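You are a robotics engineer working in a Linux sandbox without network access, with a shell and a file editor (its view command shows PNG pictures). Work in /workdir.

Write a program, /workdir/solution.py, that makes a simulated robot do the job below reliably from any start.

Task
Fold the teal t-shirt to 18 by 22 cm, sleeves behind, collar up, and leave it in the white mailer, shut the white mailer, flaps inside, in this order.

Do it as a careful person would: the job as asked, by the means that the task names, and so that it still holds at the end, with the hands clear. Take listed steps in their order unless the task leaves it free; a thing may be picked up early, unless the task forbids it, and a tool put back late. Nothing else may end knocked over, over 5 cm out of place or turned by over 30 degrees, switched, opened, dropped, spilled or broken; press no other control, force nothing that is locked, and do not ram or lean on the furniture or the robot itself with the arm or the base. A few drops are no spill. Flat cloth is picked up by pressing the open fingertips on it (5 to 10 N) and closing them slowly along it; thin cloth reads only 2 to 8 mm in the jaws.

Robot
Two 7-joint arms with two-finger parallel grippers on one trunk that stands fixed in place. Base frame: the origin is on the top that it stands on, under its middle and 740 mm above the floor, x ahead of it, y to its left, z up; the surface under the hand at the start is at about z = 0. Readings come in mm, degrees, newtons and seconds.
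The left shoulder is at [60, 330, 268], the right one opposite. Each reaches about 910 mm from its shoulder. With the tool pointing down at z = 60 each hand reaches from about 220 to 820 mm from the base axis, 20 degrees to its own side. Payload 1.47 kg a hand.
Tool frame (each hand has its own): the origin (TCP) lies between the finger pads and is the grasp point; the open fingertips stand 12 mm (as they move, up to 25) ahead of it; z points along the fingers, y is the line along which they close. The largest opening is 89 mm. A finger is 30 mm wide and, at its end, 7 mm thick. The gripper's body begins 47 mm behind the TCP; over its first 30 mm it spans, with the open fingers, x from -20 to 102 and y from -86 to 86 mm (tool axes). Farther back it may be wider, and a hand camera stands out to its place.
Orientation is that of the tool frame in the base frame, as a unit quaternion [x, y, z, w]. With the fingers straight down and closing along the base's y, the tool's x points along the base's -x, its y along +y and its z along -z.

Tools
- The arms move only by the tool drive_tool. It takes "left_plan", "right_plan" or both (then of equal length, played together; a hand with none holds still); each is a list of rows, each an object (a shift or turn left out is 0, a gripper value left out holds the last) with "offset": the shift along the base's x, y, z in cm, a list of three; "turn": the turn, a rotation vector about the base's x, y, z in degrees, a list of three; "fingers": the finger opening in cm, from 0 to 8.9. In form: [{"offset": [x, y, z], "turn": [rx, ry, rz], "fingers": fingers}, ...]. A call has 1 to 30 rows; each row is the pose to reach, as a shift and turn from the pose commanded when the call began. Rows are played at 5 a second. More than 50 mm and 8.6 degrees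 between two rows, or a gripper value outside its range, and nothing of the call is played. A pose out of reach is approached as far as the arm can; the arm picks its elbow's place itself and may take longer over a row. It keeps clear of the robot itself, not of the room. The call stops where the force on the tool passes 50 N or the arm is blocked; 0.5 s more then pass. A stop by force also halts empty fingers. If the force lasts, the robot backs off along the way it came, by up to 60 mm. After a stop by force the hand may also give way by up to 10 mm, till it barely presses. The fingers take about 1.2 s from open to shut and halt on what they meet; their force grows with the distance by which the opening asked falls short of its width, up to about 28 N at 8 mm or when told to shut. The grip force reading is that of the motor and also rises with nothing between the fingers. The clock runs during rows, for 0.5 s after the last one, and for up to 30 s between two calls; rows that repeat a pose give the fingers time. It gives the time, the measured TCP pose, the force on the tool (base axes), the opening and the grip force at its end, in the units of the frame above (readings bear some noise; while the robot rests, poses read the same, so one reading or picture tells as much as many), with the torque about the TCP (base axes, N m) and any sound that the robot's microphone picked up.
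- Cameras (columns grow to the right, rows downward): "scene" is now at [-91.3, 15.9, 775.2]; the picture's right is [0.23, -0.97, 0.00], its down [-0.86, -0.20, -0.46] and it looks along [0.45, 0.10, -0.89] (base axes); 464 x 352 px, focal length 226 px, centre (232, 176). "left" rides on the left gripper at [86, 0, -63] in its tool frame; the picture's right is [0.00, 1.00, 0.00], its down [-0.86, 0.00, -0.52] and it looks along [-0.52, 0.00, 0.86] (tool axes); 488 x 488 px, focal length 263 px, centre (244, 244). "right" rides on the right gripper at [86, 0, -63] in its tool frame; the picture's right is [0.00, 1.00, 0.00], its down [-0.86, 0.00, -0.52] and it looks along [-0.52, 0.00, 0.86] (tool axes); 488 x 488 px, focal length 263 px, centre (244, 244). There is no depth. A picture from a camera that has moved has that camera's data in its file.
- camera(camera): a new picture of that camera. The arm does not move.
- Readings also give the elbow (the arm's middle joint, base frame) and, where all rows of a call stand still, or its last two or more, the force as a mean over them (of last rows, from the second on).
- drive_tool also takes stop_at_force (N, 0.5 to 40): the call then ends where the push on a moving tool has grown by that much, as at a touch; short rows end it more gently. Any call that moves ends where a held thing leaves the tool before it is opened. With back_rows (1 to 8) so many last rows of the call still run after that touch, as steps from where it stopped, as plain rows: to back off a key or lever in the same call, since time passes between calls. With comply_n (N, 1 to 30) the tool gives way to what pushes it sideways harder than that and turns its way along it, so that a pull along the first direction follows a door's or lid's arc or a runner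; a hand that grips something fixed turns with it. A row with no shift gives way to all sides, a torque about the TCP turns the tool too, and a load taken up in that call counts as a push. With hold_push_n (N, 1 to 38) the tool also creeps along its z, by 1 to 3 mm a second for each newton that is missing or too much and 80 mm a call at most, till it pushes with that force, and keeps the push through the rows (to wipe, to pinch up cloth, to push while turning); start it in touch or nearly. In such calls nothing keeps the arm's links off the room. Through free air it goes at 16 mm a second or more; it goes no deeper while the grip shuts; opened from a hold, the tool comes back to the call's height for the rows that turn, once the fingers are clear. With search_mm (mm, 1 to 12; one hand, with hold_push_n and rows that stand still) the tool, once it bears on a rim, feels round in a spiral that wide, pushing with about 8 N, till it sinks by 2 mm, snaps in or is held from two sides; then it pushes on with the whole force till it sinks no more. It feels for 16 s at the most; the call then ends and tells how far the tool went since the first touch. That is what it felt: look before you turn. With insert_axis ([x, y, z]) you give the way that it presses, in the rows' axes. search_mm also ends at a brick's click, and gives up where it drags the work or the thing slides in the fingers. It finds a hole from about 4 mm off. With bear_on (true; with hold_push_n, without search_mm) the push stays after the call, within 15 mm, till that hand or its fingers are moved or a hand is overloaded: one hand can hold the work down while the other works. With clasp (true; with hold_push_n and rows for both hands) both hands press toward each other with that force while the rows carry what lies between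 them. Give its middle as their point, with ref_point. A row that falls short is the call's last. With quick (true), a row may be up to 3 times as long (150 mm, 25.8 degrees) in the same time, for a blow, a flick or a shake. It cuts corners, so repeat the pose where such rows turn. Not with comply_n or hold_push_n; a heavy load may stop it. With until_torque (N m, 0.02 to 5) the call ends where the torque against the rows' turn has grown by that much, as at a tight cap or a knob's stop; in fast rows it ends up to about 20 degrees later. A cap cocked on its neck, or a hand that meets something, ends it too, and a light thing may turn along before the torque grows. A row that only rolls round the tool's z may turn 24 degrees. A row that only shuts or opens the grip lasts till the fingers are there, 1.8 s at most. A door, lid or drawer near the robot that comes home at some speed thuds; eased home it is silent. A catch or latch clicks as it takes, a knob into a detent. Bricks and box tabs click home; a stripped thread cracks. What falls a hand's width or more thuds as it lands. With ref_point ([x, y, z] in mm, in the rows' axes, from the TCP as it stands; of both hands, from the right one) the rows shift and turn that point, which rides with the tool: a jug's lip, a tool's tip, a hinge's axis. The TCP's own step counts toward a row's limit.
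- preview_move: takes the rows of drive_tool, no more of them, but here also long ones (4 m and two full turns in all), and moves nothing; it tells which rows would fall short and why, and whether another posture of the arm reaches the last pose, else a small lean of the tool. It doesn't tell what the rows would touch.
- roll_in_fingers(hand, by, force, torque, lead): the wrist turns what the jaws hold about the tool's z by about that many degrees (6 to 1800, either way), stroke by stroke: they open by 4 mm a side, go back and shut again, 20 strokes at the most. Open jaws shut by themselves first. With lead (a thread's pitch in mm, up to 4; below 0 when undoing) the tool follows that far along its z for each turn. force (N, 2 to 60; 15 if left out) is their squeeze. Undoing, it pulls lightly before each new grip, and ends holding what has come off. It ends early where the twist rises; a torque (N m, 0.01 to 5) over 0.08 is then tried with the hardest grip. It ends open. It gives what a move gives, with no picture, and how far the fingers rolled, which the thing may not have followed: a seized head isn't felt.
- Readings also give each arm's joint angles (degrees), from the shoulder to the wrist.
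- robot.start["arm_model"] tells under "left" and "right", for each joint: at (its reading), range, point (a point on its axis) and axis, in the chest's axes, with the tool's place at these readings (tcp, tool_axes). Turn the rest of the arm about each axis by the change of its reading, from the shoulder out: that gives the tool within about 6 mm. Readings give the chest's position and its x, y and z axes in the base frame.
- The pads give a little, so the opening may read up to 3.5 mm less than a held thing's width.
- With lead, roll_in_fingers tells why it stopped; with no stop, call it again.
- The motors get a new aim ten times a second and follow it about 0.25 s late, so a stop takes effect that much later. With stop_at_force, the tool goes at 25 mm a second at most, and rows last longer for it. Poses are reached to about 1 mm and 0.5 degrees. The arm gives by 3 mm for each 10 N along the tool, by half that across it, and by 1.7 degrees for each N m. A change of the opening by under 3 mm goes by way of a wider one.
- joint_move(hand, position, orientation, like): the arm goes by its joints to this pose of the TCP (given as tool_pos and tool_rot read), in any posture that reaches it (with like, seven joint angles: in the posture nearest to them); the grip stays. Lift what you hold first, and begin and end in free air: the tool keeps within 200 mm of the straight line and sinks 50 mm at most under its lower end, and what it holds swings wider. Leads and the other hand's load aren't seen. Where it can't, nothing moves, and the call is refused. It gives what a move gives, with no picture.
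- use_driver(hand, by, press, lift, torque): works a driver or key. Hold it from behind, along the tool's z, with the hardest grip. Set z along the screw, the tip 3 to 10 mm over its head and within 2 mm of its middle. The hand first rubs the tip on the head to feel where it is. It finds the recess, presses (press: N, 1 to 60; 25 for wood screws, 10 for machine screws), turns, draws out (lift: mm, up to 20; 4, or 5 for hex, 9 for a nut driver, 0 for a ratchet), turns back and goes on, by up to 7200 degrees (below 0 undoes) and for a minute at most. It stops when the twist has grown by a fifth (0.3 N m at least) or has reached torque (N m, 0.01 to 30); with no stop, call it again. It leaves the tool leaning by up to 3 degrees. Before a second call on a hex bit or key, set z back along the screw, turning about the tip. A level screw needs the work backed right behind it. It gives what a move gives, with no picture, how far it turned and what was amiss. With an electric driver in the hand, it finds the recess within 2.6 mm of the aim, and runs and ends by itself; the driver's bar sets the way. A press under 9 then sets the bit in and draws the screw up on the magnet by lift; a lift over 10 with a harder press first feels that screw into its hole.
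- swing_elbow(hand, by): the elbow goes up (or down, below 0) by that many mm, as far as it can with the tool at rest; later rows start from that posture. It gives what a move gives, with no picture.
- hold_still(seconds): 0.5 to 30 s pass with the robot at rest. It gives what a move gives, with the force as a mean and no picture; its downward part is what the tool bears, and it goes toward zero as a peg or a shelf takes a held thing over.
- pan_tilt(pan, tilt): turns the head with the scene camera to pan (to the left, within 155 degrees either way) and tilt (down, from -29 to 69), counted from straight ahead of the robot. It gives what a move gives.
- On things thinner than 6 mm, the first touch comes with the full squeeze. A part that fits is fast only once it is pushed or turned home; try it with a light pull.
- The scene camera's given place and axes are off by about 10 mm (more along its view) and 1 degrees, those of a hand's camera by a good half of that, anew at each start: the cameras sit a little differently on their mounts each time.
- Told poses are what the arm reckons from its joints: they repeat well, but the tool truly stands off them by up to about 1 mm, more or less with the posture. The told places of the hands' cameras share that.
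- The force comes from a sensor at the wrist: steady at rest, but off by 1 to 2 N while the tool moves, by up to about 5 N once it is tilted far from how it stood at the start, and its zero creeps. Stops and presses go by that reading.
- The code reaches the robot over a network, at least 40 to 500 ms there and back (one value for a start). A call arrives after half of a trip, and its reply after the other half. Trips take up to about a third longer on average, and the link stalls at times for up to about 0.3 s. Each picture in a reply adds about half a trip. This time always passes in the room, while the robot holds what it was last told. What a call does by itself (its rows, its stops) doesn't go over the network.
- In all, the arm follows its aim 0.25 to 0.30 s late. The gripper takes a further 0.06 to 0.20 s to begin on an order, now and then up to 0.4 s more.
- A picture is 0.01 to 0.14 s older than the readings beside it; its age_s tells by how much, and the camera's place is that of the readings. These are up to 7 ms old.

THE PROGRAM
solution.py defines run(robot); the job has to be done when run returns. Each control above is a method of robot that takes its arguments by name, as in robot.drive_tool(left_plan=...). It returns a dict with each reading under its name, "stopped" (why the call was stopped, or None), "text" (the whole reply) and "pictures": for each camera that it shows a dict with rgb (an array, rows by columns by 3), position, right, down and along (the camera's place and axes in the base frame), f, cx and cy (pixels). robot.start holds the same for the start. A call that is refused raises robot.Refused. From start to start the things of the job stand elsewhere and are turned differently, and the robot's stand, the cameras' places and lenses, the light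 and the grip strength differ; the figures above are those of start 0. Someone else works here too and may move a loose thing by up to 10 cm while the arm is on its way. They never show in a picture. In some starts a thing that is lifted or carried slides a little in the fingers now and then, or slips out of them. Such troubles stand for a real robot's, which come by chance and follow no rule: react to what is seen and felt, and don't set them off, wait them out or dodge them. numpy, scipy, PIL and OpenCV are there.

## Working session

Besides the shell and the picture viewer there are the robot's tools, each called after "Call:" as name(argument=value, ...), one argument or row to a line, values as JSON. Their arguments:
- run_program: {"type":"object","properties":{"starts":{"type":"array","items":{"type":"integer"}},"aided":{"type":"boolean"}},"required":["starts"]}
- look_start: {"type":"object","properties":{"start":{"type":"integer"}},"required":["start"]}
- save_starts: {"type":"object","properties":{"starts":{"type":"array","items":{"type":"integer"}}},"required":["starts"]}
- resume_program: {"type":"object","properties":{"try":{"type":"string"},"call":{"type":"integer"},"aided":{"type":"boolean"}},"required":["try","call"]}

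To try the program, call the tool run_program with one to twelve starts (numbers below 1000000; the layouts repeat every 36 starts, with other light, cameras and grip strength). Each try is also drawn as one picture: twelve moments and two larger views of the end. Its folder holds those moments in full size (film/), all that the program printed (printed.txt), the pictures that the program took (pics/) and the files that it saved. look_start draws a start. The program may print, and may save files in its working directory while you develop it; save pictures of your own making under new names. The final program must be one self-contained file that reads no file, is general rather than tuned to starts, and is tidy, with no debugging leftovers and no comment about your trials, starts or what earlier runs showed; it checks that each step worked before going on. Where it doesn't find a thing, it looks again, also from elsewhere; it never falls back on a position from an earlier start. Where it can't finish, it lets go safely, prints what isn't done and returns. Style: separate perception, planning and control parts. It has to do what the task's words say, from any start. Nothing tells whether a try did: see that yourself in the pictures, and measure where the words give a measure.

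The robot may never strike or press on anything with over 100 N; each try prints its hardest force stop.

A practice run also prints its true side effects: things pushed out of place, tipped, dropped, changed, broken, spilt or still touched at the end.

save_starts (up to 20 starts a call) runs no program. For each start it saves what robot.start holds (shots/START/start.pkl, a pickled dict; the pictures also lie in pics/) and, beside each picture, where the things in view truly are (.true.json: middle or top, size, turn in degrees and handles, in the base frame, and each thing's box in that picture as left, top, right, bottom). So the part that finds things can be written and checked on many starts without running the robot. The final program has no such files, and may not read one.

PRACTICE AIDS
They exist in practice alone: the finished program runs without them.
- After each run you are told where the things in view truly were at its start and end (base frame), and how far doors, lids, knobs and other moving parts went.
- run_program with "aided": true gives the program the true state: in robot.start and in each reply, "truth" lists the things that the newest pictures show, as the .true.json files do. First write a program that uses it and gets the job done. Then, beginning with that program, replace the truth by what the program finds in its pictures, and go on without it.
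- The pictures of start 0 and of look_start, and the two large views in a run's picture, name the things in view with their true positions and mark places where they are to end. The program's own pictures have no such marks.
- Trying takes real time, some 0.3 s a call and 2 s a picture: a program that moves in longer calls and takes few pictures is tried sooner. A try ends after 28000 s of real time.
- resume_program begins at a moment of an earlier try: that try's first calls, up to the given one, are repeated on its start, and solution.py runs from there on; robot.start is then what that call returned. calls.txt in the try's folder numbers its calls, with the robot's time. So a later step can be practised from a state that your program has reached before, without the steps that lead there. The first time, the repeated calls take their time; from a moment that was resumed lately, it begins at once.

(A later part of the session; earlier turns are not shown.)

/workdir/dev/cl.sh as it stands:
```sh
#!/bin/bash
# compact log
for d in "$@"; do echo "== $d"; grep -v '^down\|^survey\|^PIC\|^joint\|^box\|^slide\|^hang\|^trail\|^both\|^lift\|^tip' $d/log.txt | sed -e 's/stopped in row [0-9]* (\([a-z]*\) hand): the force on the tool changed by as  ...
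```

Call:
run_program(
  starts=[0,1,3,5],
  aided=true,
)

```text
start 0: the program crashed; ended at 111 s after 34 calls; force stops 0; side effects: none; picture: runs/015_start0/film.png
truly, at the start (base frame, mm): white mailer inside top [284.0, 312.0, 3.0], turned 81.0 degrees; teal t-shirt middle [178.0, -54.0, 26.0], its own corners (two of the hem, then the upper outer ends) [[160.0, -46.0, 1.0], [194.0, -105.0, 1.0], [216.0, -141.0, 5.0], [112.0, 19.0, 1.0]], the middle of its top edge [178.0, -169.0, 1.0], 24% lying open; white mailer middle [288.0, 311.0, 2.0], turned 81.0 degrees; white mailer right lid wing middle [201.0, 482.0, 180.0], turned to -0.0 degrees (shut 90.0, open 0.0); white mailer tuck flap middle [176.0, 330.0, 310.0], turned to 0.0 degrees (shut 90.0, open 0.0); white mailer left lid wing middle [150.0, 178.0, 180.0], turned to -0.0 degrees (shut 90.0, open 0.0); white mailer left wall top middle [265.0, 173.0, 60.0], turned to 89.6 degrees (shut 90.0, open 0.0); white mailer right wall top middle [311.0, 449.0, 60.0], turned to 89.6 degrees (shut 90.0, open 0.0); white mailer left outer wall middle [265.0, 169.0, 31.0], turned to 89.5 degrees (shut 90.0, open 0.0); white mailer right outer wall middle [311.0, 453.0, 31.0], turned to 89.5 degrees (shut 90.0, open 0.0); white mailer right inner wall middle [310.0, 446.0, 31.0], turned to 89.7 degrees (shut 90.0, open 0.0); white mailer lid middle [176.0, 330.0, 172.0], turned to -0.0 degrees (shut 90.0, open 0.0); white mailer front wall middle [400.0, 292.0, 30.0], turned to 90.0 degrees (shut 90.0, open 0.0); pencil tin middle [345.0, 710.0, 8.0], turned 86.0 degrees; cable box middle [265.0, 710.0, 9.0], turned 90.0 degrees; card pack middle [180.0, 710.0, 9.0], turned 93.0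 degrees
truly, at the end (base frame, mm): white mailer inside top [359.0, 449.0, 3.0], turned 85.0 degrees; teal t-shirt middle [306.0, -21.0, 4.0], its own corners (two of the hem, then the upper outer ends) [[100.0, -164.0, 26.0], [88.0, 122.0, 17.0], [428.0, 153.0, 25.0], [409.0, -249.0, 12.0]], the middle of its top edge [502.0, -16.0, 0.0], 93% lying open; white mailer middle [363.0, 448.0, 2.0], turned 85.0 degrees; white mailer left lid wing middle [235.0, 304.0, 180.0], turned to -0.0 degrees (shut 90.0, open 0.0); white mailer left wall top middle [352.0, 308.0, 60.0], turned to 89.6 degrees (shut 90.0, open 0.0); white mailer left outer wall middle [351.0, 305.0, 31.0], turned to 89.5 degrees (shut 90.0, open 0.0); white mailer tuck flap middle [246.0, 458.0, 310.0], turned to -0.0 degrees (shut 90.0, open 0.0); white mailer lid middle [248.0, 458.0, 172.0], turned to -0.7 degrees (shut 90.0, open 0.0); white mailer front wall middle [477.0, 439.0, 30.0], turned to 89.6 degrees (shut 90.0, open 0.0); white mailer back wall middle [249.0, 458.0, 31.0], turned to 90.0 degrees (shut 90.0, open 0.0)
truly, parts that move: white mailer right lid wing turns from 90 (shut) to 0 (open) degrees: -0 at the start, -0 to -0 on the way, -0 at the end; white mailer tuck flap turns from 90 (shut) to 0 (open) degrees: 0 at the start, 0 to 0 on the way, -0 at the end; white mailer left lid wing turns from 90 (shut) to 0 (open) degrees: -0 at the start, -0 to -0 on the way, -0 at the end; white mailer left wall top turns from 90 (shut) to 0 (open) degrees: 89.6 at the start, 89.6 to 89.6 on the way, 89.6 at the end; white mailer right wall top turns from 90 (shut) to 0 (open) degrees: 89.6 at the start, 89.6 to 89.6 on the way, 89.6 at the end; white mailer left outer wall turns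 from 90 (shut) to 0 (open) degrees: 89.5 at the start, 89.5 to 89.5 on the way, 89.5 at the end; white mailer right outer wall turns from 90 (shut) to 0 (open) degrees: 89.5 at the start, 89.5 to 89.5 on the way, 89.5 at the end; white mailer right inner wall turns from 90 (shut) to 0 (open) degrees: 89.7 at the start, 89.7 to 89.7 on the way, 89.7 at the end
Traceback (most recent call last):
  File "solution.py", line 697, in run
    _, mask, _ = survey(A, 'side1', sweep)
                 ~~~~~~^^^^^^^^^^^^^^^^^^^
  File "solution.py", line 411, in survey
    A.settle_elbow(h)
    ~~~~~~~~~~~~~~^^^
  File "solution.py", line 153, in settle_elbow
    self.joint_move(hand, self.pos[hand], self.rot[hand], [az, -25, 0, q[3], 0, 90, roll])
    ~~~~~~~~~~~~~~~^^^^^^^^^^^^^^^^^^^^^^^^^^^^^^^^^^^^^^^^^^^^^^^^^^^^^^^^^^^^^^^^^^^^^^^
  File "solution.py", line 143, in joint_move
    self.last = self.robot.joint_move(hand=hand, position=[float(v) for v in pos], orientation=rot.as_quat().tolist(), like=like)
                ~~~~~~~~~~~~~~~~~~~~~^^^^^^^^^^^^^^^^^^^^^^^^^^^^^^^^^^^^^^^^^^^^^^^^^^^^^^^^^^^^^^^^^^^^^^^^^^^^^^^^^^^^^^^^^^^^
Refused: it found no way there; nothing moved

start 1: the program ran to its end; ended at 183 s after 53 calls; force stops 0; side effects: return tee is still touched; picture: runs/015_start1/film.png
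truly, at the start (base frame, mm): white mailer inside top [305.0, 398.0, 3.0], turned 86.0 degrees; teal t-shirt middle [178.0, -54.0, 26.0], its own corners (two of the hem, then the upper outer ends) [[160.0, -46.0, 1.0], [194.0, -105.0, 1.0], [216.0, -141.0, 5.0], [112.0, 19.0, 1.0]], the middle of its top edge [178.0, -169.0, 1.0], 24% lying open; white mailer middle [309.0, 398.0, 2.0], turned 86.0 degrees; white mailer tuck flap middle [195.0, 406.0, 310.0], turned to 0.0 degrees (shut 90.0, open 0.0); white mailer lid middle [195.0, 406.0, 172.0], turned to -0.0 degrees (shut 90.0, open 0.0); white mailer right wall top middle [318.0, 538.0, 60.0], turned to 89.6 degrees (shut 90.0, open 0.0); white mailer right inner wall middle [318.0, 534.0, 31.0], turned to 89.7 degrees (shut 90.0, open 0.0); white mailer right outer wall middle [319.0, 541.0, 31.0], turned to 89.5 degrees (shut 90.0, open 0.0); white mailer front wall middle [423.0, 390.0, 30.0], turned to 90.0 degrees (shut 90.0, open 0.0); white mailer left lid wing middle [185.0, 252.0, 180.0], turned to -0.0 degrees (shut 90.0, open 0.0); white mailer left wall top middle [300.0, 258.0, 60.0], turned to 89.6 degrees (shut 90.0, open 0.0); white mailer back wall middle [195.0, 406.0, 31.0], turned to 90.0 degrees (shut 90.0, open 0.0); white mailer left outer wall middle [300.0, 255.0, 31.0], turned to 89.5 degrees (shut 90.0, open 0.0); white mailer left inner wall middle [300.0, 262.0, 31.0], turned to 89.7 degrees (shut 90.0, open 0.0); pencil tin middle [345.0, 710.0, 8.0], turned 86.0 degrees; cable box middle [265.0, 710.0, 9.0], turned 90.0 degrees
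truly, at the end (base frame, mm): white mailer inside top [358.0, 447.0, 3.0], turned 86.0 degrees; teal t-shirt middle [306.0, -34.0, 4.0], its own corners (two of the hem, then the upper outer ends) [[124.0, -188.0, 17.0], [122.0, 114.0, 27.0], [425.0, 115.0, 23.0], [410.0, -258.0, 5.0]], the middle of its top edge [502.0, -27.0, 1.0], 90% lying open; white mailer middle [362.0, 447.0, 2.0], turned 86.0 degrees; white mailer left outer wall middle [352.0, 304.0, 31.0], turned to 89.5 degrees (shut 90.0, open 0.0); white mailer left wall top middle [352.0, 307.0, 60.0], turned to 89.6 degrees (shut 90.0, open 0.0); white mailer left inner wall middle [352.0, 311.0, 31.0], turned to 89.7 degrees (shut 90.0, open 0.0); white mailer back wall middle [248.0, 455.0, 31.0], turned to 90.0 degrees (shut 90.0, open 0.0)
truly, parts that move: white mailer tuck flap turns from 90 (shut) to 0 (open) degrees: 0 at the start, 0 to 0 on the way, -0 at the end; white mailer lid turns from 90 (shut) to 0 (open) degrees: -0 at the start, -0.5 to -0 on the way, -0.5 at the end; white mailer right wall top turns from 90 (shut) to 0 (open) degrees: 89.6 at the start, 89.6 to 89.6 on the way, 89.6 at the end; white mailer right inner wall turns from 90 (shut) to 0 (open) degrees: 89.7 at the start, 89.7 to 89.7 on the way, 89.7 at the end; white mailer right outer wall turns from 90 (shut) to 0 (open) degrees: 89.5 at the start, 89.5 to 89.5 on the way, 89.5 at the end; white mailer front wall turns from 90 (shut) to 0 (open) degrees: 90 at the start, 89.8 to 90 on the way, 89.8 at the end; white mailer left lid wing turns from 90 (shut) to 0 (open) degrees: -0 at the start, -0 to -0 on the way, -0 at the end; white mailer left wall top turns from 90 (shut) to 0 (open) degrees: 89.6 at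 the start, 89.6 to 89.6 on the way, 89.6 at the end

start 3: the program crashed; ended at 145 s after 49 calls; force stops 0; side effects: none; picture: runs/015_start3/film.png
truly, at the start (base frame, mm): white mailer inside top [361.0, 335.0, 3.0], turned 91.0 degrees; teal t-shirt middle [178.0, -54.0, 26.0], its own corners (two of the hem, then the upper outer ends) [[160.0, -46.0, 1.0], [194.0, -105.0, 1.0], [216.0, -141.0, 5.0], [112.0, 19.0, 1.0]], the middle of its top edge [178.0, -169.0, 1.0], 24% lying open; white mailer middle [365.0, 335.0, 2.0], turned 91.0 degrees; white mailer right lid wing middle [249.0, 488.0, 180.0], turned to -0.0 degrees (shut 90.0, open 0.0); white mailer tuck flap middle [249.0, 334.0, 310.0], turned to -0.0 degrees (shut 90.0, open 0.0); white mailer right wall top middle [364.0, 475.0, 60.0], turned to 89.6 degrees (shut 90.0, open 0.0); white mailer lid middle [250.0, 334.0, 172.0], turned to -0.4 degrees (shut 90.0, open 0.0); white mailer right outer wall middle [364.0, 478.0, 31.0], turned to 89.5 degrees (shut 90.0, open 0.0); white mailer front wall middle [479.0, 336.0, 30.0], turned to 90.0 degrees (shut 90.0, open 0.0); white mailer back wall middle [251.0, 334.0, 31.0], turned to 90.0 degrees (shut 90.0, open 0.0); pencil tin middle [345.0, 710.0, 8.0], turned 86.0 degrees; white mailer left lid wing middle [252.0, 180.0, 180.0], turned to -0.0 degrees (shut 90.0, open 0.0); cable box middle [265.0, 710.0, 9.0], turned 90.0 degrees; white mailer left wall top middle [366.0, 195.0, 60.0], turned to 89.6 degrees (shut 90.0, open 0.0); white mailer left inner wall middle [366.0, 199.0, 31.0], turned to 89.7 degrees (shut 90.0, open 0.0); white mailer left outer wall middle [366.0, 191.0, 31.0], turned to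 89.5 degrees (shut 90.0, open 0.0)
truly, at the end (base frame, mm): white mailer inside top [351.0, 300.0, 3.0], turned 90.0 degrees; teal t-shirt middle [153.0, -37.0, 7.0], its own corners (two of the hem, then the upper outer ends) [[-34.0, -198.0, 16.0], [-45.0, 28.0, 10.0], [234.0, -22.0, 16.0], [295.0, -135.0, 24.0]], the middle of its top edge [315.0, 37.0, 2.0], 68% lying open; white mailer middle [355.0, 300.0, 2.0], turned 90.0 degrees; white mailer left lid wing middle [239.0, 146.0, 180.0], turned to -0.0 degrees (shut 90.0, open 0.0); white mailer left wall top middle [354.0, 160.0, 60.0], turned to 89.6 degrees (shut 90.0, open 0.0); white mailer left outer wall middle [354.0, 157.0, 31.0], turned to 89.5 degrees (shut 90.0, open 0.0); white mailer left inner wall middle [354.0, 164.0, 31.0], turned to 89.7 degrees (shut 90.0, open 0.0); white mailer tuck flap middle [238.0, 300.0, 310.0], turned to 0.0 degrees (shut 90.0, open 0.0); white mailer lid middle [239.0, 300.0, 172.0], turned to -0.6 degrees (shut 90.0, open 0.0); white mailer front wall middle [469.0, 300.0, 30.0], turned to 89.7 degrees (shut 90.0, open 0.0); white mailer right wall top middle [355.0, 440.0, 60.0], turned to 89.6 degrees (shut 90.0, open 0.0); white mailer right lid wing middle [239.0, 455.0, 180.0], turned to -0.0 degrees (shut 90.0, open 0.0); white mailer right front ear middle [416.0, 440.0, 29.0], turned to 89.8 degrees (shut 90.0, open 0.0); white mailer back wall middle [241.0, 300.0, 31.0], turned to 89.9 degrees (shut 90.0, open 0.0); white mailer right inner wall middle [355.0, 437.0, 31.0], turned to 89.7 degrees (shut 90.0, open 0.0); white mailer right outer wall middle [355.0, 444.0, 31.0], turned to 89.5 degrees (shut 90.0, open 0.0)
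truly, parts that move: white mailer right lid wing turns from 90 (shut) to 0 (open) degrees: -0 at the start, -0 to -0 on the way, -0 at the end; white mailer tuck flap turns from 90 (shut) to 0 (open) degrees: -0 at the start, -0 to -0 on the way, 0 at the end; white mailer right wall top turns from 90 (shut) to 0 (open) degrees: 89.6 at the start, 89.6 to 89.6 on the way, 89.6 at the end; white mailer lid turns from 90 (shut) to 0 (open) degrees: -0.4 at the start, -0.8 to 0.5 on the way, -0.6 at the end; white mailer right outer wall turns from 90 (shut) to 0 (open) degrees: 89.5 at the start, 89.5 to 89.5 on the way, 89.5 at the end; white mailer front wall turns from 90 (shut) to 0 (open) degrees: 90 at the start, 89.7 to 90 on the way, 89.7 at the end; white mailer back wall turns from 90 (shut) to 0 (open) degrees: 90 at the start, 89.9 to 90 on the way, 89.9 at the end; white mailer left lid wing turns from 90 (shut) to 0 (open) degrees: -0 at the start, -0 to -0 on the way, -0 at the end
Traceback (most recent call last):
  File "solution.py", line 705, in run
    load(A, lie, mask, [355, 315], VAR['collar'])
    ~~~~^^^^^^^^^^^^^^^^^^^^^^^^^^^^^^^^^^^^^^^^^
  File "solution.py", line 631, in load
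    log('STACK', [(v, round(edge_at(q, v, 1)), round(edge_at(q, v, -1))) for v in (60, 120, 180)], 'v %.0f..%.0f' % (q[:, 1].min(), q[:, 1].max()))
                            ~~~~~~~^^^^^^^^^
  File "solution.py", line 564, in edge_at
    return np.percentile(s * q[np.abs(q[:, 1] - v) < 12, 0], 99.5)
           ~~~~~~~~~~~~~^^^^^^^^^^^^^^^^^^^^^^^^^^^^^^^^^^^^^^^^^^
IndexError: index -1 is out of bounds for axis 0 with size 0

start 5: the program crashed; ended at 109 s after 35 calls; force stops 0; side effects: none; picture: runs/015_start5/film.png
truly, at the start (base frame, mm): white mailer inside top [316.0, 330.0, 3.0], turned 90.0 degrees; teal t-shirt middle [178.0, -104.0, 26.0], its own corners (two of the hem, then the upper outer ends) [[160.0, -96.0, 1.0], [194.0, -155.0, 1.0], [216.0, -191.0, 5.0], [112.0, -31.0, 1.0]], the middle of its top edge [178.0, -219.0, 1.0], 24% lying open; white mailer middle [320.0, 330.0, 2.0], turned 90.0 degrees; white mailer tuck flap middle [206.0, 330.0, 310.0], turned to 0.0 degrees (shut 90.0, open 0.0); white mailer right lid wing middle [206.0, 484.0, 180.0], turned to -0.0 degrees (shut 90.0, open 0.0); white mailer lid middle [206.0, 330.0, 172.0], turned to -0.0 degrees (shut 90.0, open 0.0); white mailer left lid wing middle [206.0, 176.0, 180.0], turned to -0.0 degrees (shut 90.0, open 0.0); white mailer right wall top middle [320.0, 470.0, 60.0], turned to 89.6 degrees (shut 90.0, open 0.0); white mailer right inner wall middle [320.0, 466.0, 31.0], turned to 89.7 degrees (shut 90.0, open 0.0); white mailer right outer wall middle [320.0, 474.0, 31.0], turned to 89.5 degrees (shut 90.0, open 0.0); white mailer front wall middle [434.0, 330.0, 30.0], turned to 90.0 degrees (shut 90.0, open 0.0); white mailer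 left wall top middle [320.0, 190.0, 60.0], turned to 89.6 degrees (shut 90.0, open 0.0); white mailer left outer wall middle [320.0, 186.0, 31.0], turned to 89.5 degrees (shut 90.0, open 0.0); white mailer left inner wall middle [320.0, 194.0, 31.0], turned to 89.7 degrees (shut 90.0, open 0.0); white mailer back wall middle [206.0, 330.0, 31.0], turned to 90.0 degrees (shut 90.0, open 0.0); white mailer left back ear middle [259.0, 190.0, 29.0], turned to 89.8 degrees (shut 90.0, open 0.0)
truly, at the end (base frame, mm): white mailer inside top [360.0, 450.0, 3.0], turned 85.0 degrees; teal t-shirt middle [299.0, -27.0, 6.0], its own corners (two of the hem, then the upper outer ends) [[79.0, -133.0, 26.0], [86.0, 70.0, 22.0], [403.0, -28.0, 24.0], [404.0, -163.0, 24.0]], the middle of its top edge [497.0, -13.0, 2.0], 74% lying open; white mailer middle [364.0, 449.0, 2.0], turned 85.0 degrees; white mailer left lid wing middle [237.0, 305.0, 180.0], turned to -0.0 degrees (shut 90.0, open 0.0); white mailer tuck flap middle [249.0, 459.0, 310.0], turned to -0.0 degrees (shut 90.0, open 0.0); white mailer left wall top middle [353.0, 310.0, 60.0], turned to 89.6 degrees (shut 90.0, open 0.0); white mailer left back ear middle [292.0, 315.0, 29.0], turned to 89.8 degrees (shut 90.0, open 0.0); white mailer left outer wall middle [352.0, 306.0, 31.0], turned to 89.5 degrees (shut 90.0, open 0.0); white mailer left inner wall middle [353.0, 314.0, 31.0], turned to 89.7 degrees (shut 90.0, open 0.0); white mailer lid middle [250.0, 459.0, 172.0], turned to -0.3 degrees (shut 90.0, open 0.0); white mailer front wall middle [478.0, 440.0, 30.0], turned to 89.9 degrees (shut 90.0, open 0.0); white mailer back wall middle [251.0, 459.0, 31.0], turned to 90.0 degrees (shut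 90.0, open 0.0); white mailer right lid wing middle [263.0, 612.0, 180.0], turned to -0.0 degrees (shut 90.0, open 0.0); white mailer right wall top middle [376.0, 589.0, 60.0], turned to 89.6 degrees (shut 90.0, open 0.0); white mailer right inner wall middle [376.0, 585.0, 31.0], turned to 89.7 degrees (shut 90.0, open 0.0); white mailer right outer wall middle [376.0, 593.0, 31.0], turned to 89.5 degrees (shut 90.0, open 0.0)
truly, parts that move: white mailer tuck flap turns from 90 (shut) to 0 (open) degrees: 0 at the start, 0 to 0 on the way, -0 at the end; white mailer right lid wing turns from 90 (shut) to 0 (open) degrees: -0 at the start, -0 to -0 on the way, -0 at the end; white mailer lid turns from 90 (shut) to 0 (open) degrees: -0 at the start, -0.3 to -0 on the way, -0.3 at the end; white mailer left lid wing turns from 90 (shut) to 0 (open) degrees: -0 at the start, -0 to -0 on the way, -0 at the end; white mailer right wall top turns from 90 (shut) to 0 (open) degrees: 89.6 at the start, 89.6 to 89.6 on the way, 89.6 at the end; white mailer right inner wall turns from 90 (shut) to 0 (open) degrees: 89.7 at the start, 89.7 to 89.7 on the way, 89.7 at the end; white mailer right outer wall turns from 90 (shut) to 0 (open) degrees: 89.5 at the start, 89.5 to 89.5 on the way, 89.5 at the end; white mailer front wall turns from 90 (shut) to 0 (open) degrees: 90 at the start, 89.9 to 90 on the way, 89.9 at the end
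Traceback (most recent call last):
  File "solution.py", line 699, in run
    sweep = fold_side(A, lie, mask, -1, True)
  File "solution.py", line 572, in fold_side
    log('SIDE', i3(lie.params[:3]), 'end %.0f' % v_end, 'edges', [(v, round(edge_at(q, v, s)), round(edge_at(q, v, -s))) for v in (60, v_sleeve, 220, 300, round(v_end - 28))])
                                                                            ~~~~~~~^^^^^^^^^
  File "solution.py", line 564, in edge_at
    return np.percentile(s * q[np.abs(q[:, 1] - v) < 12, 0], 99.5)
           ~~~~~~~~~~~~~^^^^^^^^^^^^^^^^^^^^^^^^^^^^^^^^^^^^^^^^^^
IndexError: index -1 is out of bounds for axis 0 with size 0
```

```bash
cd /workdir; dev/cl.sh runs/015_start0 runs/015_start1 runs/015_start3 runs/015_start5; ls runs/015_start3; cat dev/rect.py dev/pm.py
```

```text
== runs/015_start0
FIT 1.81 307,-64,322,142,-281 print 0.0 missing 77664 None
shut t35  L 206,-179,28 F1,1,8 o4.8 R 360,-540,330 F0,-0,0 o43.7
shut t55  L 391,199,140 F0,-0,-0 o4.5 R 298,-154,27 F1,-1,7 o3.9
stretch t61 stopped in row 2 (right hand): the force on the tool changed by as much as was a L 400,147,399 F-0,-2,-0 o4.5 R 400,-317,400 F0,1,0 o3.9
lay t66  L 245,140,39 F0,-1,-0 o4.5 R 245,-308,38 F0,0,0 o3.9
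FIT 0.25 181,-63,156,1,217 print 0.0 missing 65728 ('hem', [ 471.28, -179.91]), [ 246.72, -314.31]), (279.0))
shut t82  L 472,-180,28 F-1,1,5 o3.6 R 253,-310,31 F-1,1,12 o2.8
stretch t88 FS L 399,122,481 F0,-2,-0 o3.6 R 400,-171,480 F0,2,-0 o2.8
holes 331 of 8724
lay t94  L 126,114,38 F0,-0,-0 o3.6 R 124,-164,38 F0,0,0 o2.8
FIT 0.24 309,-22,92,-81,-105 print 0.0 missing 64 ('hem', [ 99.87, 103.23]), [ 101.80, -163.05]), (279.0))
SIDE 313,-25,90 end 439 edges [(60, 186, 172), (140, 195, 219), (220, 155, 157), (300, 155, 158), (411, 151, 156)]
   !! right hand out of reach, approached as far as the arm can: row 8 (row 8: the arm would meet the other arm; short by 11.0 mm and 0.0 degrees)
shut t105  L 383,162,177 F9,15,-3 o0.0 R 315,103,187 F-9,-16,3 o0.0
PINCH FAILED
side t107  L 383,152,204 F10,17,-7 o0.0 R 316,94,213 F-9,-17,7 o0.0
   !! left hand out of reach, approached as far as the arm can: row 3 (row 3: the arm would meet the other arm; short by 15.0 mm and 0.0 degrees)
   !! right hand out of reach, approached as far as the arm can: row 6 (row 6: the arm would meet the other arm; short by 40.0 mm and 0.0 degrees)
== runs/015_start1
FIT 1.91 320,-37,325,145,-285 print 0.0 missing 79424 None
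shut t29  L 213,-165,27 F-0,-0,7 o5.1 R 359,-540,330 F0,-0,0 o43.5
shut t49  L 390,199,140 F0,0,0 o4.5 R 370,-149,27 F0,0,6 o6.0
stretch t55 FS L 400,131,399 F1,-1,0 o4.5 R 400,-301,400 F0,1,-0 o6.0
lay t60  L 231,139,38 F1,-0,0 o4.5 R 230,-276,39 F0,0,0 o5.1
FIT 0.52 183,-39,147,-1,192 print 0.0 missing 57872 ('hem', [ 430.46, -137.94]), [ 220.54, -266.15]), (279.0))
shut t78  L 431,-140,27 F0,1,6 o3.9 R 228,-260,32 F1,-1,13 o3.9
stretch t84 FS L 400,114,480 F0,-2,-0 o3.6 R 400,-163,480 F0,2,-0 o3.3
holes 332 of 7005
lay t90  L 125,106,38 F1,-0,0 o3.6 R 125,-156,39 F1,0,2 o3.3
FIT 0.77 320,-58,85,86,-153 print 0.0 missing 12320 None
shut t104  L 425,158,27 F-1,0,7 o3.6 R 360,-540,330 F0,-0,0 o43.5
shut t120  L 390,199,140 F-0,0,0 o3.6 R 285,-238,28 F0,1,8 o3.6
stretch t128 stopped in row 2 (right hand): the force on the tool changed by as much as was a L 400,173,400 F0,-2,-0 o3.6 R 400,-343,400 F0,1,-0 o3.6
lay t133  L 246,140,38 F0,-0,0 o3.6 R 244,-360,38 F0,0,-0 o3.6
FIT 0.12 278,-112,129,-3,234 print 0.0 missing 32048 ('shoulders', [329.60,  77.18]), [ 468.44, -102.54]), (224.0))
shut t146  L 331,75,27 F-0,-1,7 o3.3 R 470,-103,27 F-0,-0,6 o2.4
stretch t151 stopped in row 1 (right hand): the force on the tool changed by as much as was a L 400,96,480 F0,-2,-0 o3.3 R 400,-149,480 F0,1,-0 o2.4
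lay t157  L 125,91,38 F0,-0,0 o3.3 R 125,-139,38 F0,0,0 o2.4
FIT 0.40 270,-54,272,88,-177 print 5116.0 missing 6176 ('hem', [ 481.95, -180.74]), [473.76  ,  94.79]), (279.0))
shut t170  L 475,95,27 F0,0,7 o3.3 R 484,-181,27 F0,-0,6 o3.3
stretch t176 stopped in row 1 (right hand): the force on the tool changed by as much as was a L 400,125,480 F0,-2,-0 o2.7 R 400,-174,480 F0,2,-0 o3.3
holes 317 of 7211
lay t182  L 125,116,38 F0,-0,0 o2.7 R 125,-167,39 F0,0,-0 o3.3
== runs/015_start3
FIT 1.83 314,-62,320,140,-282 print 56.0 missing 78096 None
shut t32  L 208,-174,27 F-0,-0,6 o4.7 R 360,-540,330 F0,0,0 o44.5
shut t48  L 390,198,140 F0,0,-0 o4.3 R 352,-168,27 F-0,1,6 o6.2
stretch t53 stopped in row 2 (right hand): the force on the tool changed by as much as was a L 400,144,400 F0,-1,-0 o4.3 R 401,-312,400 F-0,2,-0 o6.2
lay t59  L 245,139,38 F0,-0,-0 o4.3 R 245,-300,39 F0,0,-0 o6.2
FIT 0.54 226,-58,201,-2,211 print 0.0 missing 50960 ('hem', [ 237.27, -310.04]), [ 425.59, -204.58]), (279.0))
shut t73  L 427,-208,27 F0,0,5 o3.1 R 246,-307,33 F-2,3,19 o4.3
stretch t79 stopped in row 1 (right hand): the force on the tool changed by as much as was a L 400,122,480 F0,-2,-0 o3.1 R 400,-175,481 F-0,2,-0 o3.5
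holes 337 of 8672
lay t85  L 125,116,38 F1,-0,0 o2.7 R 125,-165,38 F-0,0,-0 o3.5
FIT 0.41 309,-52,78,77,-129 print 0.0 missing 1808 ('hem', [105.83, 108.92]), [  80.61, -143.08]), (279.0))
SIDE 317,-34,84 end 439 edges [(60, 186, 176), (140, 198, 186), (220, 157, 155), (300, 152, 154), (411, 147, 163)]
   !! the left forearm leant on something, up to 35 N
shut t97  L 404,146,28 F-1,-1,7 o3.5 R 128,128,28 F1,1,8 o2.7
   !! the left forearm leant on something, up to 34 N
side t101  L 386,2,38 F0,0,0 o3.5 R 122,76,39 F0,0,1 o2.7
   !! the left forearm leant on something, up to 34 N
   !! right hand out of reach, approached as far as the arm can: row 10 (row 10: the arm would meet the other arm; short by 35.0 mm and 0.0 degrees)
SIDE 206,-2,94 end 372 edges [(60, 115, 69), (140, 137, 83), (220, 159, 103), (300, 155, 119), (344, 155, -30)]
   !! left hand out of reach, approached as far as the arm can: row 4 (row 4: the arm would meet the other arm; short by 26.0 mm and 3.0 degrees)
shut t112  L 372,112,272 F0,0,-0 o0.0 R 294,39,70 F-0,0,-0 o0.0
PINCH FAILED
side t116  L 370,146,287 F0,0,-0 o0.0 R 294,50,85 F-0,-0,-0 o0.0
   !! left hand out of reach, approached as far as the arm can: row 13 (row 13: the arm is stretched; short by 19.0 mm and 3.0 degrees)
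HALF 260,-50,83 [(60, 136, 125), (140, 136, 148), (220, 135, 126), (300, 138, 126), (360, 139, 131)] end 396
   !! right hand out of reach, approached as far as the arm can: row 16 (row 16: the arm would meet the robot's body; short by 14.0 mm and 0.0 degrees
shut t130  L 321,1,222 F0,0,-0 o0.0 R 140,28,-15 F2,3,26 o90.5
PINCH FAILED
half t131 stopped in row 5 (right hand): the held thing left the tool; the commanded pose  L 369,-4,308 F2,1,-0 o0.0 R 186,16,56 F2,-0,1 o10.9
   !! right hand out of reach, approached as far as the arm can: row 7 (row 7: the arm would meet the other arm; short by 6.0 mm and 1.0 degrees)
== runs/015_start5
FIT 1.79 308,-110,320,140,-307 print 0.0 missing 77584 None
shut t30  L 206,-221,28 F1,-0,8 o4.6 R 360,-540,330 F-0,-0,0 o44.5
shut t46  L 390,199,140 F-0,-0,-0 o3.4 R 369,-160,29 F-3,0,14 o4.6
stretch t51 stopped in row 2 (right hand): the force on the tool changed by as much as was a L 400,138,399 F0,-1,-0 o3.4 R 400,-308,400 F-0,1,0 o4.6
lay t56  L 239,140,39 F0,-0,0 o3.4 R 239,-290,39 F1,-0,-0 o4.6
FIT 0.29 188,-39,150,-1,215 print 0.0 missing 61952 ('hem', [ 455.07, -169.22 ]), [ 222.76, -297.82 ]), (279.0))
shut t70  L 457,-170,28 F-1,0,5 o3.4 R 231,-293,30 F1,0,10 o2.7
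stretch t76 FS L 400,120,481 F-0,-2,-0 o3.4 R 400,-172,480 F0,2,-0 o2.3
holes 224 of 7036
lay t82  L 126,114,38 F0,-0,-0 o3.4 R 124,-163,38 F1,0,0 o2.3
FIT 0.34 312,-16,87,82,-150 print 0.0 missing 0 ('hem', [ 98.66, 113.59]), [  93.96, -151.00]), (279.0))
SIDE 316,-15,88 end 442 edges [(60, 181, 173), (125, 241, 189), (220, 154, 156), (300, 151, 153), (414, 146, 156)]
shut t98  L 406,208,27 F-0,-1,9 o4.9 R 112,125,27 F-0,-1,6 o3.0
side t101  L 396,-12,37 F-0,-0,0 o4.6 R 111,85,38 F0,0,0 o3.0
   !! right hand out of reach, approached as far as the arm can: row 10 (row 10: the arm would meet the other arm; short by 41.0 mm and 0.0 degrees)
calls.txt
film
film.png
log.txt
p01_scene_start.pkl
p02_right_top.pkl
p03_right_trail.pkl
p04_right_top.pkl
p05_scene_hang.pkl
p06_right_top.pkl
p07_scene_side.pkl
p08_right_side1.pkl
p09_scene_side.pkl
p10_right_side2.pkl
p11_scene_half.pkl
p12_right_half.pkl
pics
printed.txt
rec.pkl
solution.py
"""rectified top views: rect.py out cols scale files..."""
import sys, pickle, numpy as np, cv2
sys.path.insert(0,'/workdir/dev')
from core import project
def top(d, sc=1.0, z=3, x0=20, x1=540, y0=-420, y1=260):
    pic=d['pic']
    xs=np.arange(x1,x0,-1/sc); ys=np.arange(y1,y0,-1/sc)
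    X,Y=np.meshgrid(xs,ys,indexing='ij')
    uv=project(pic,np.dstack([X,Y,np.full(X.shape,z)])).astype(np.float32)-.5
    im=cv2.remap(pic['rgb'],uv[...,0],uv[...,1],cv2.INTER_CUBIC)
    im=np.ascontiguousarray(np.clip(255*(im/255.)**0.8,0,255).astype(np.uint8))
    P=lambda p:(int((y1-p[1])*sc),int((x1-p[0])*sc))
    for x in range(int(np.ceil(x0/100))*100,x1,100):
        for y in range(int(np.ceil(y0/100))*100,y1,100):
            cv2.drawMarker(im,P((x,y)),(255,255,0),cv2.MARKER_CROSS,7)
    for t in d.get('truth') or []:
        if 'shirt' in t['name']:
            for i,c in enumerate(t['own_corners']+[t['neck']]):
                cv2.circle(im,P(c),2,(255,0,0),-1); cv2.putText(im,'01234'[i],(P(c)[0]+3,P(c)[1]-3),0,.45,(255,0,0),1)
    return im
if __name__=='__main__':
    out=sys.argv[1]; cols=int(sys.argv[2]); sc=float(sys.argv[3]); ims=[]
    for f in sys.argv[4:]:
        im=top(pickle.load(open(f,'rb')),sc); cv2.putText(im,'/'.join(f.split('/')[-2:])[:-4],(3,12),0,.42,(255,0,0),1); ims.append(im)
    while len(ims)%cols: ims.append(ims[0]*0)
    cv2.imwrite(out,np.vstack([np.hstack(ims[i:i+cols]) for i in range(0,len(ims),cols)])[...,::-1])
"""montage of the pickled pictures: pm.py out cols scale files..."""
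import sys, pickle
from PIL import Image, ImageDraw
out=sys.argv[1]; cols=int(sys.argv[2]); sc=float(sys.argv[3]); fs=sys.argv[4:]
ims=[Image.fromarray(pickle.load(open(f,'rb'))['pic']['rgb']) for f in fs]
w=int(max(i.width for i in ims)*sc); h=int(max(i.height for i in ims)*sc)
W=Image.new('RGB',(w*cols,h*((len(ims)+cols-1)//cols)))
for k,(i,f) in enumerate(zip(ims,fs)):
    i=i.resize((int(i.width*sc),int(i.height*sc)),Image.LANCZOS)
    ImageDraw.Draw(i).text((3,3),'/'.join(f.split('/')[-2:])[:-4],fill=(255,0,0))
    W.paste(i,((k%cols)*w,(k//cols)*h))
W.save(out)
```

```bash
cd /workdir; python3 dev/rect.py pics/m.png 4 0.62 runs/015_start0/p*right_top.pkl runs/015_start5/p*right_{top,side1}.pkl runs/015_start3/p*right_{top,side1}.pkl runs/015_start1/p*right_top.pkl; python3 dev/pm.py pics/m2.png 3 1.1 runs/015_start0/p*side.pkl runs/015_start3/p07*.pkl runs/015_start5/p07*.pkl
```

```text
(no output)
```

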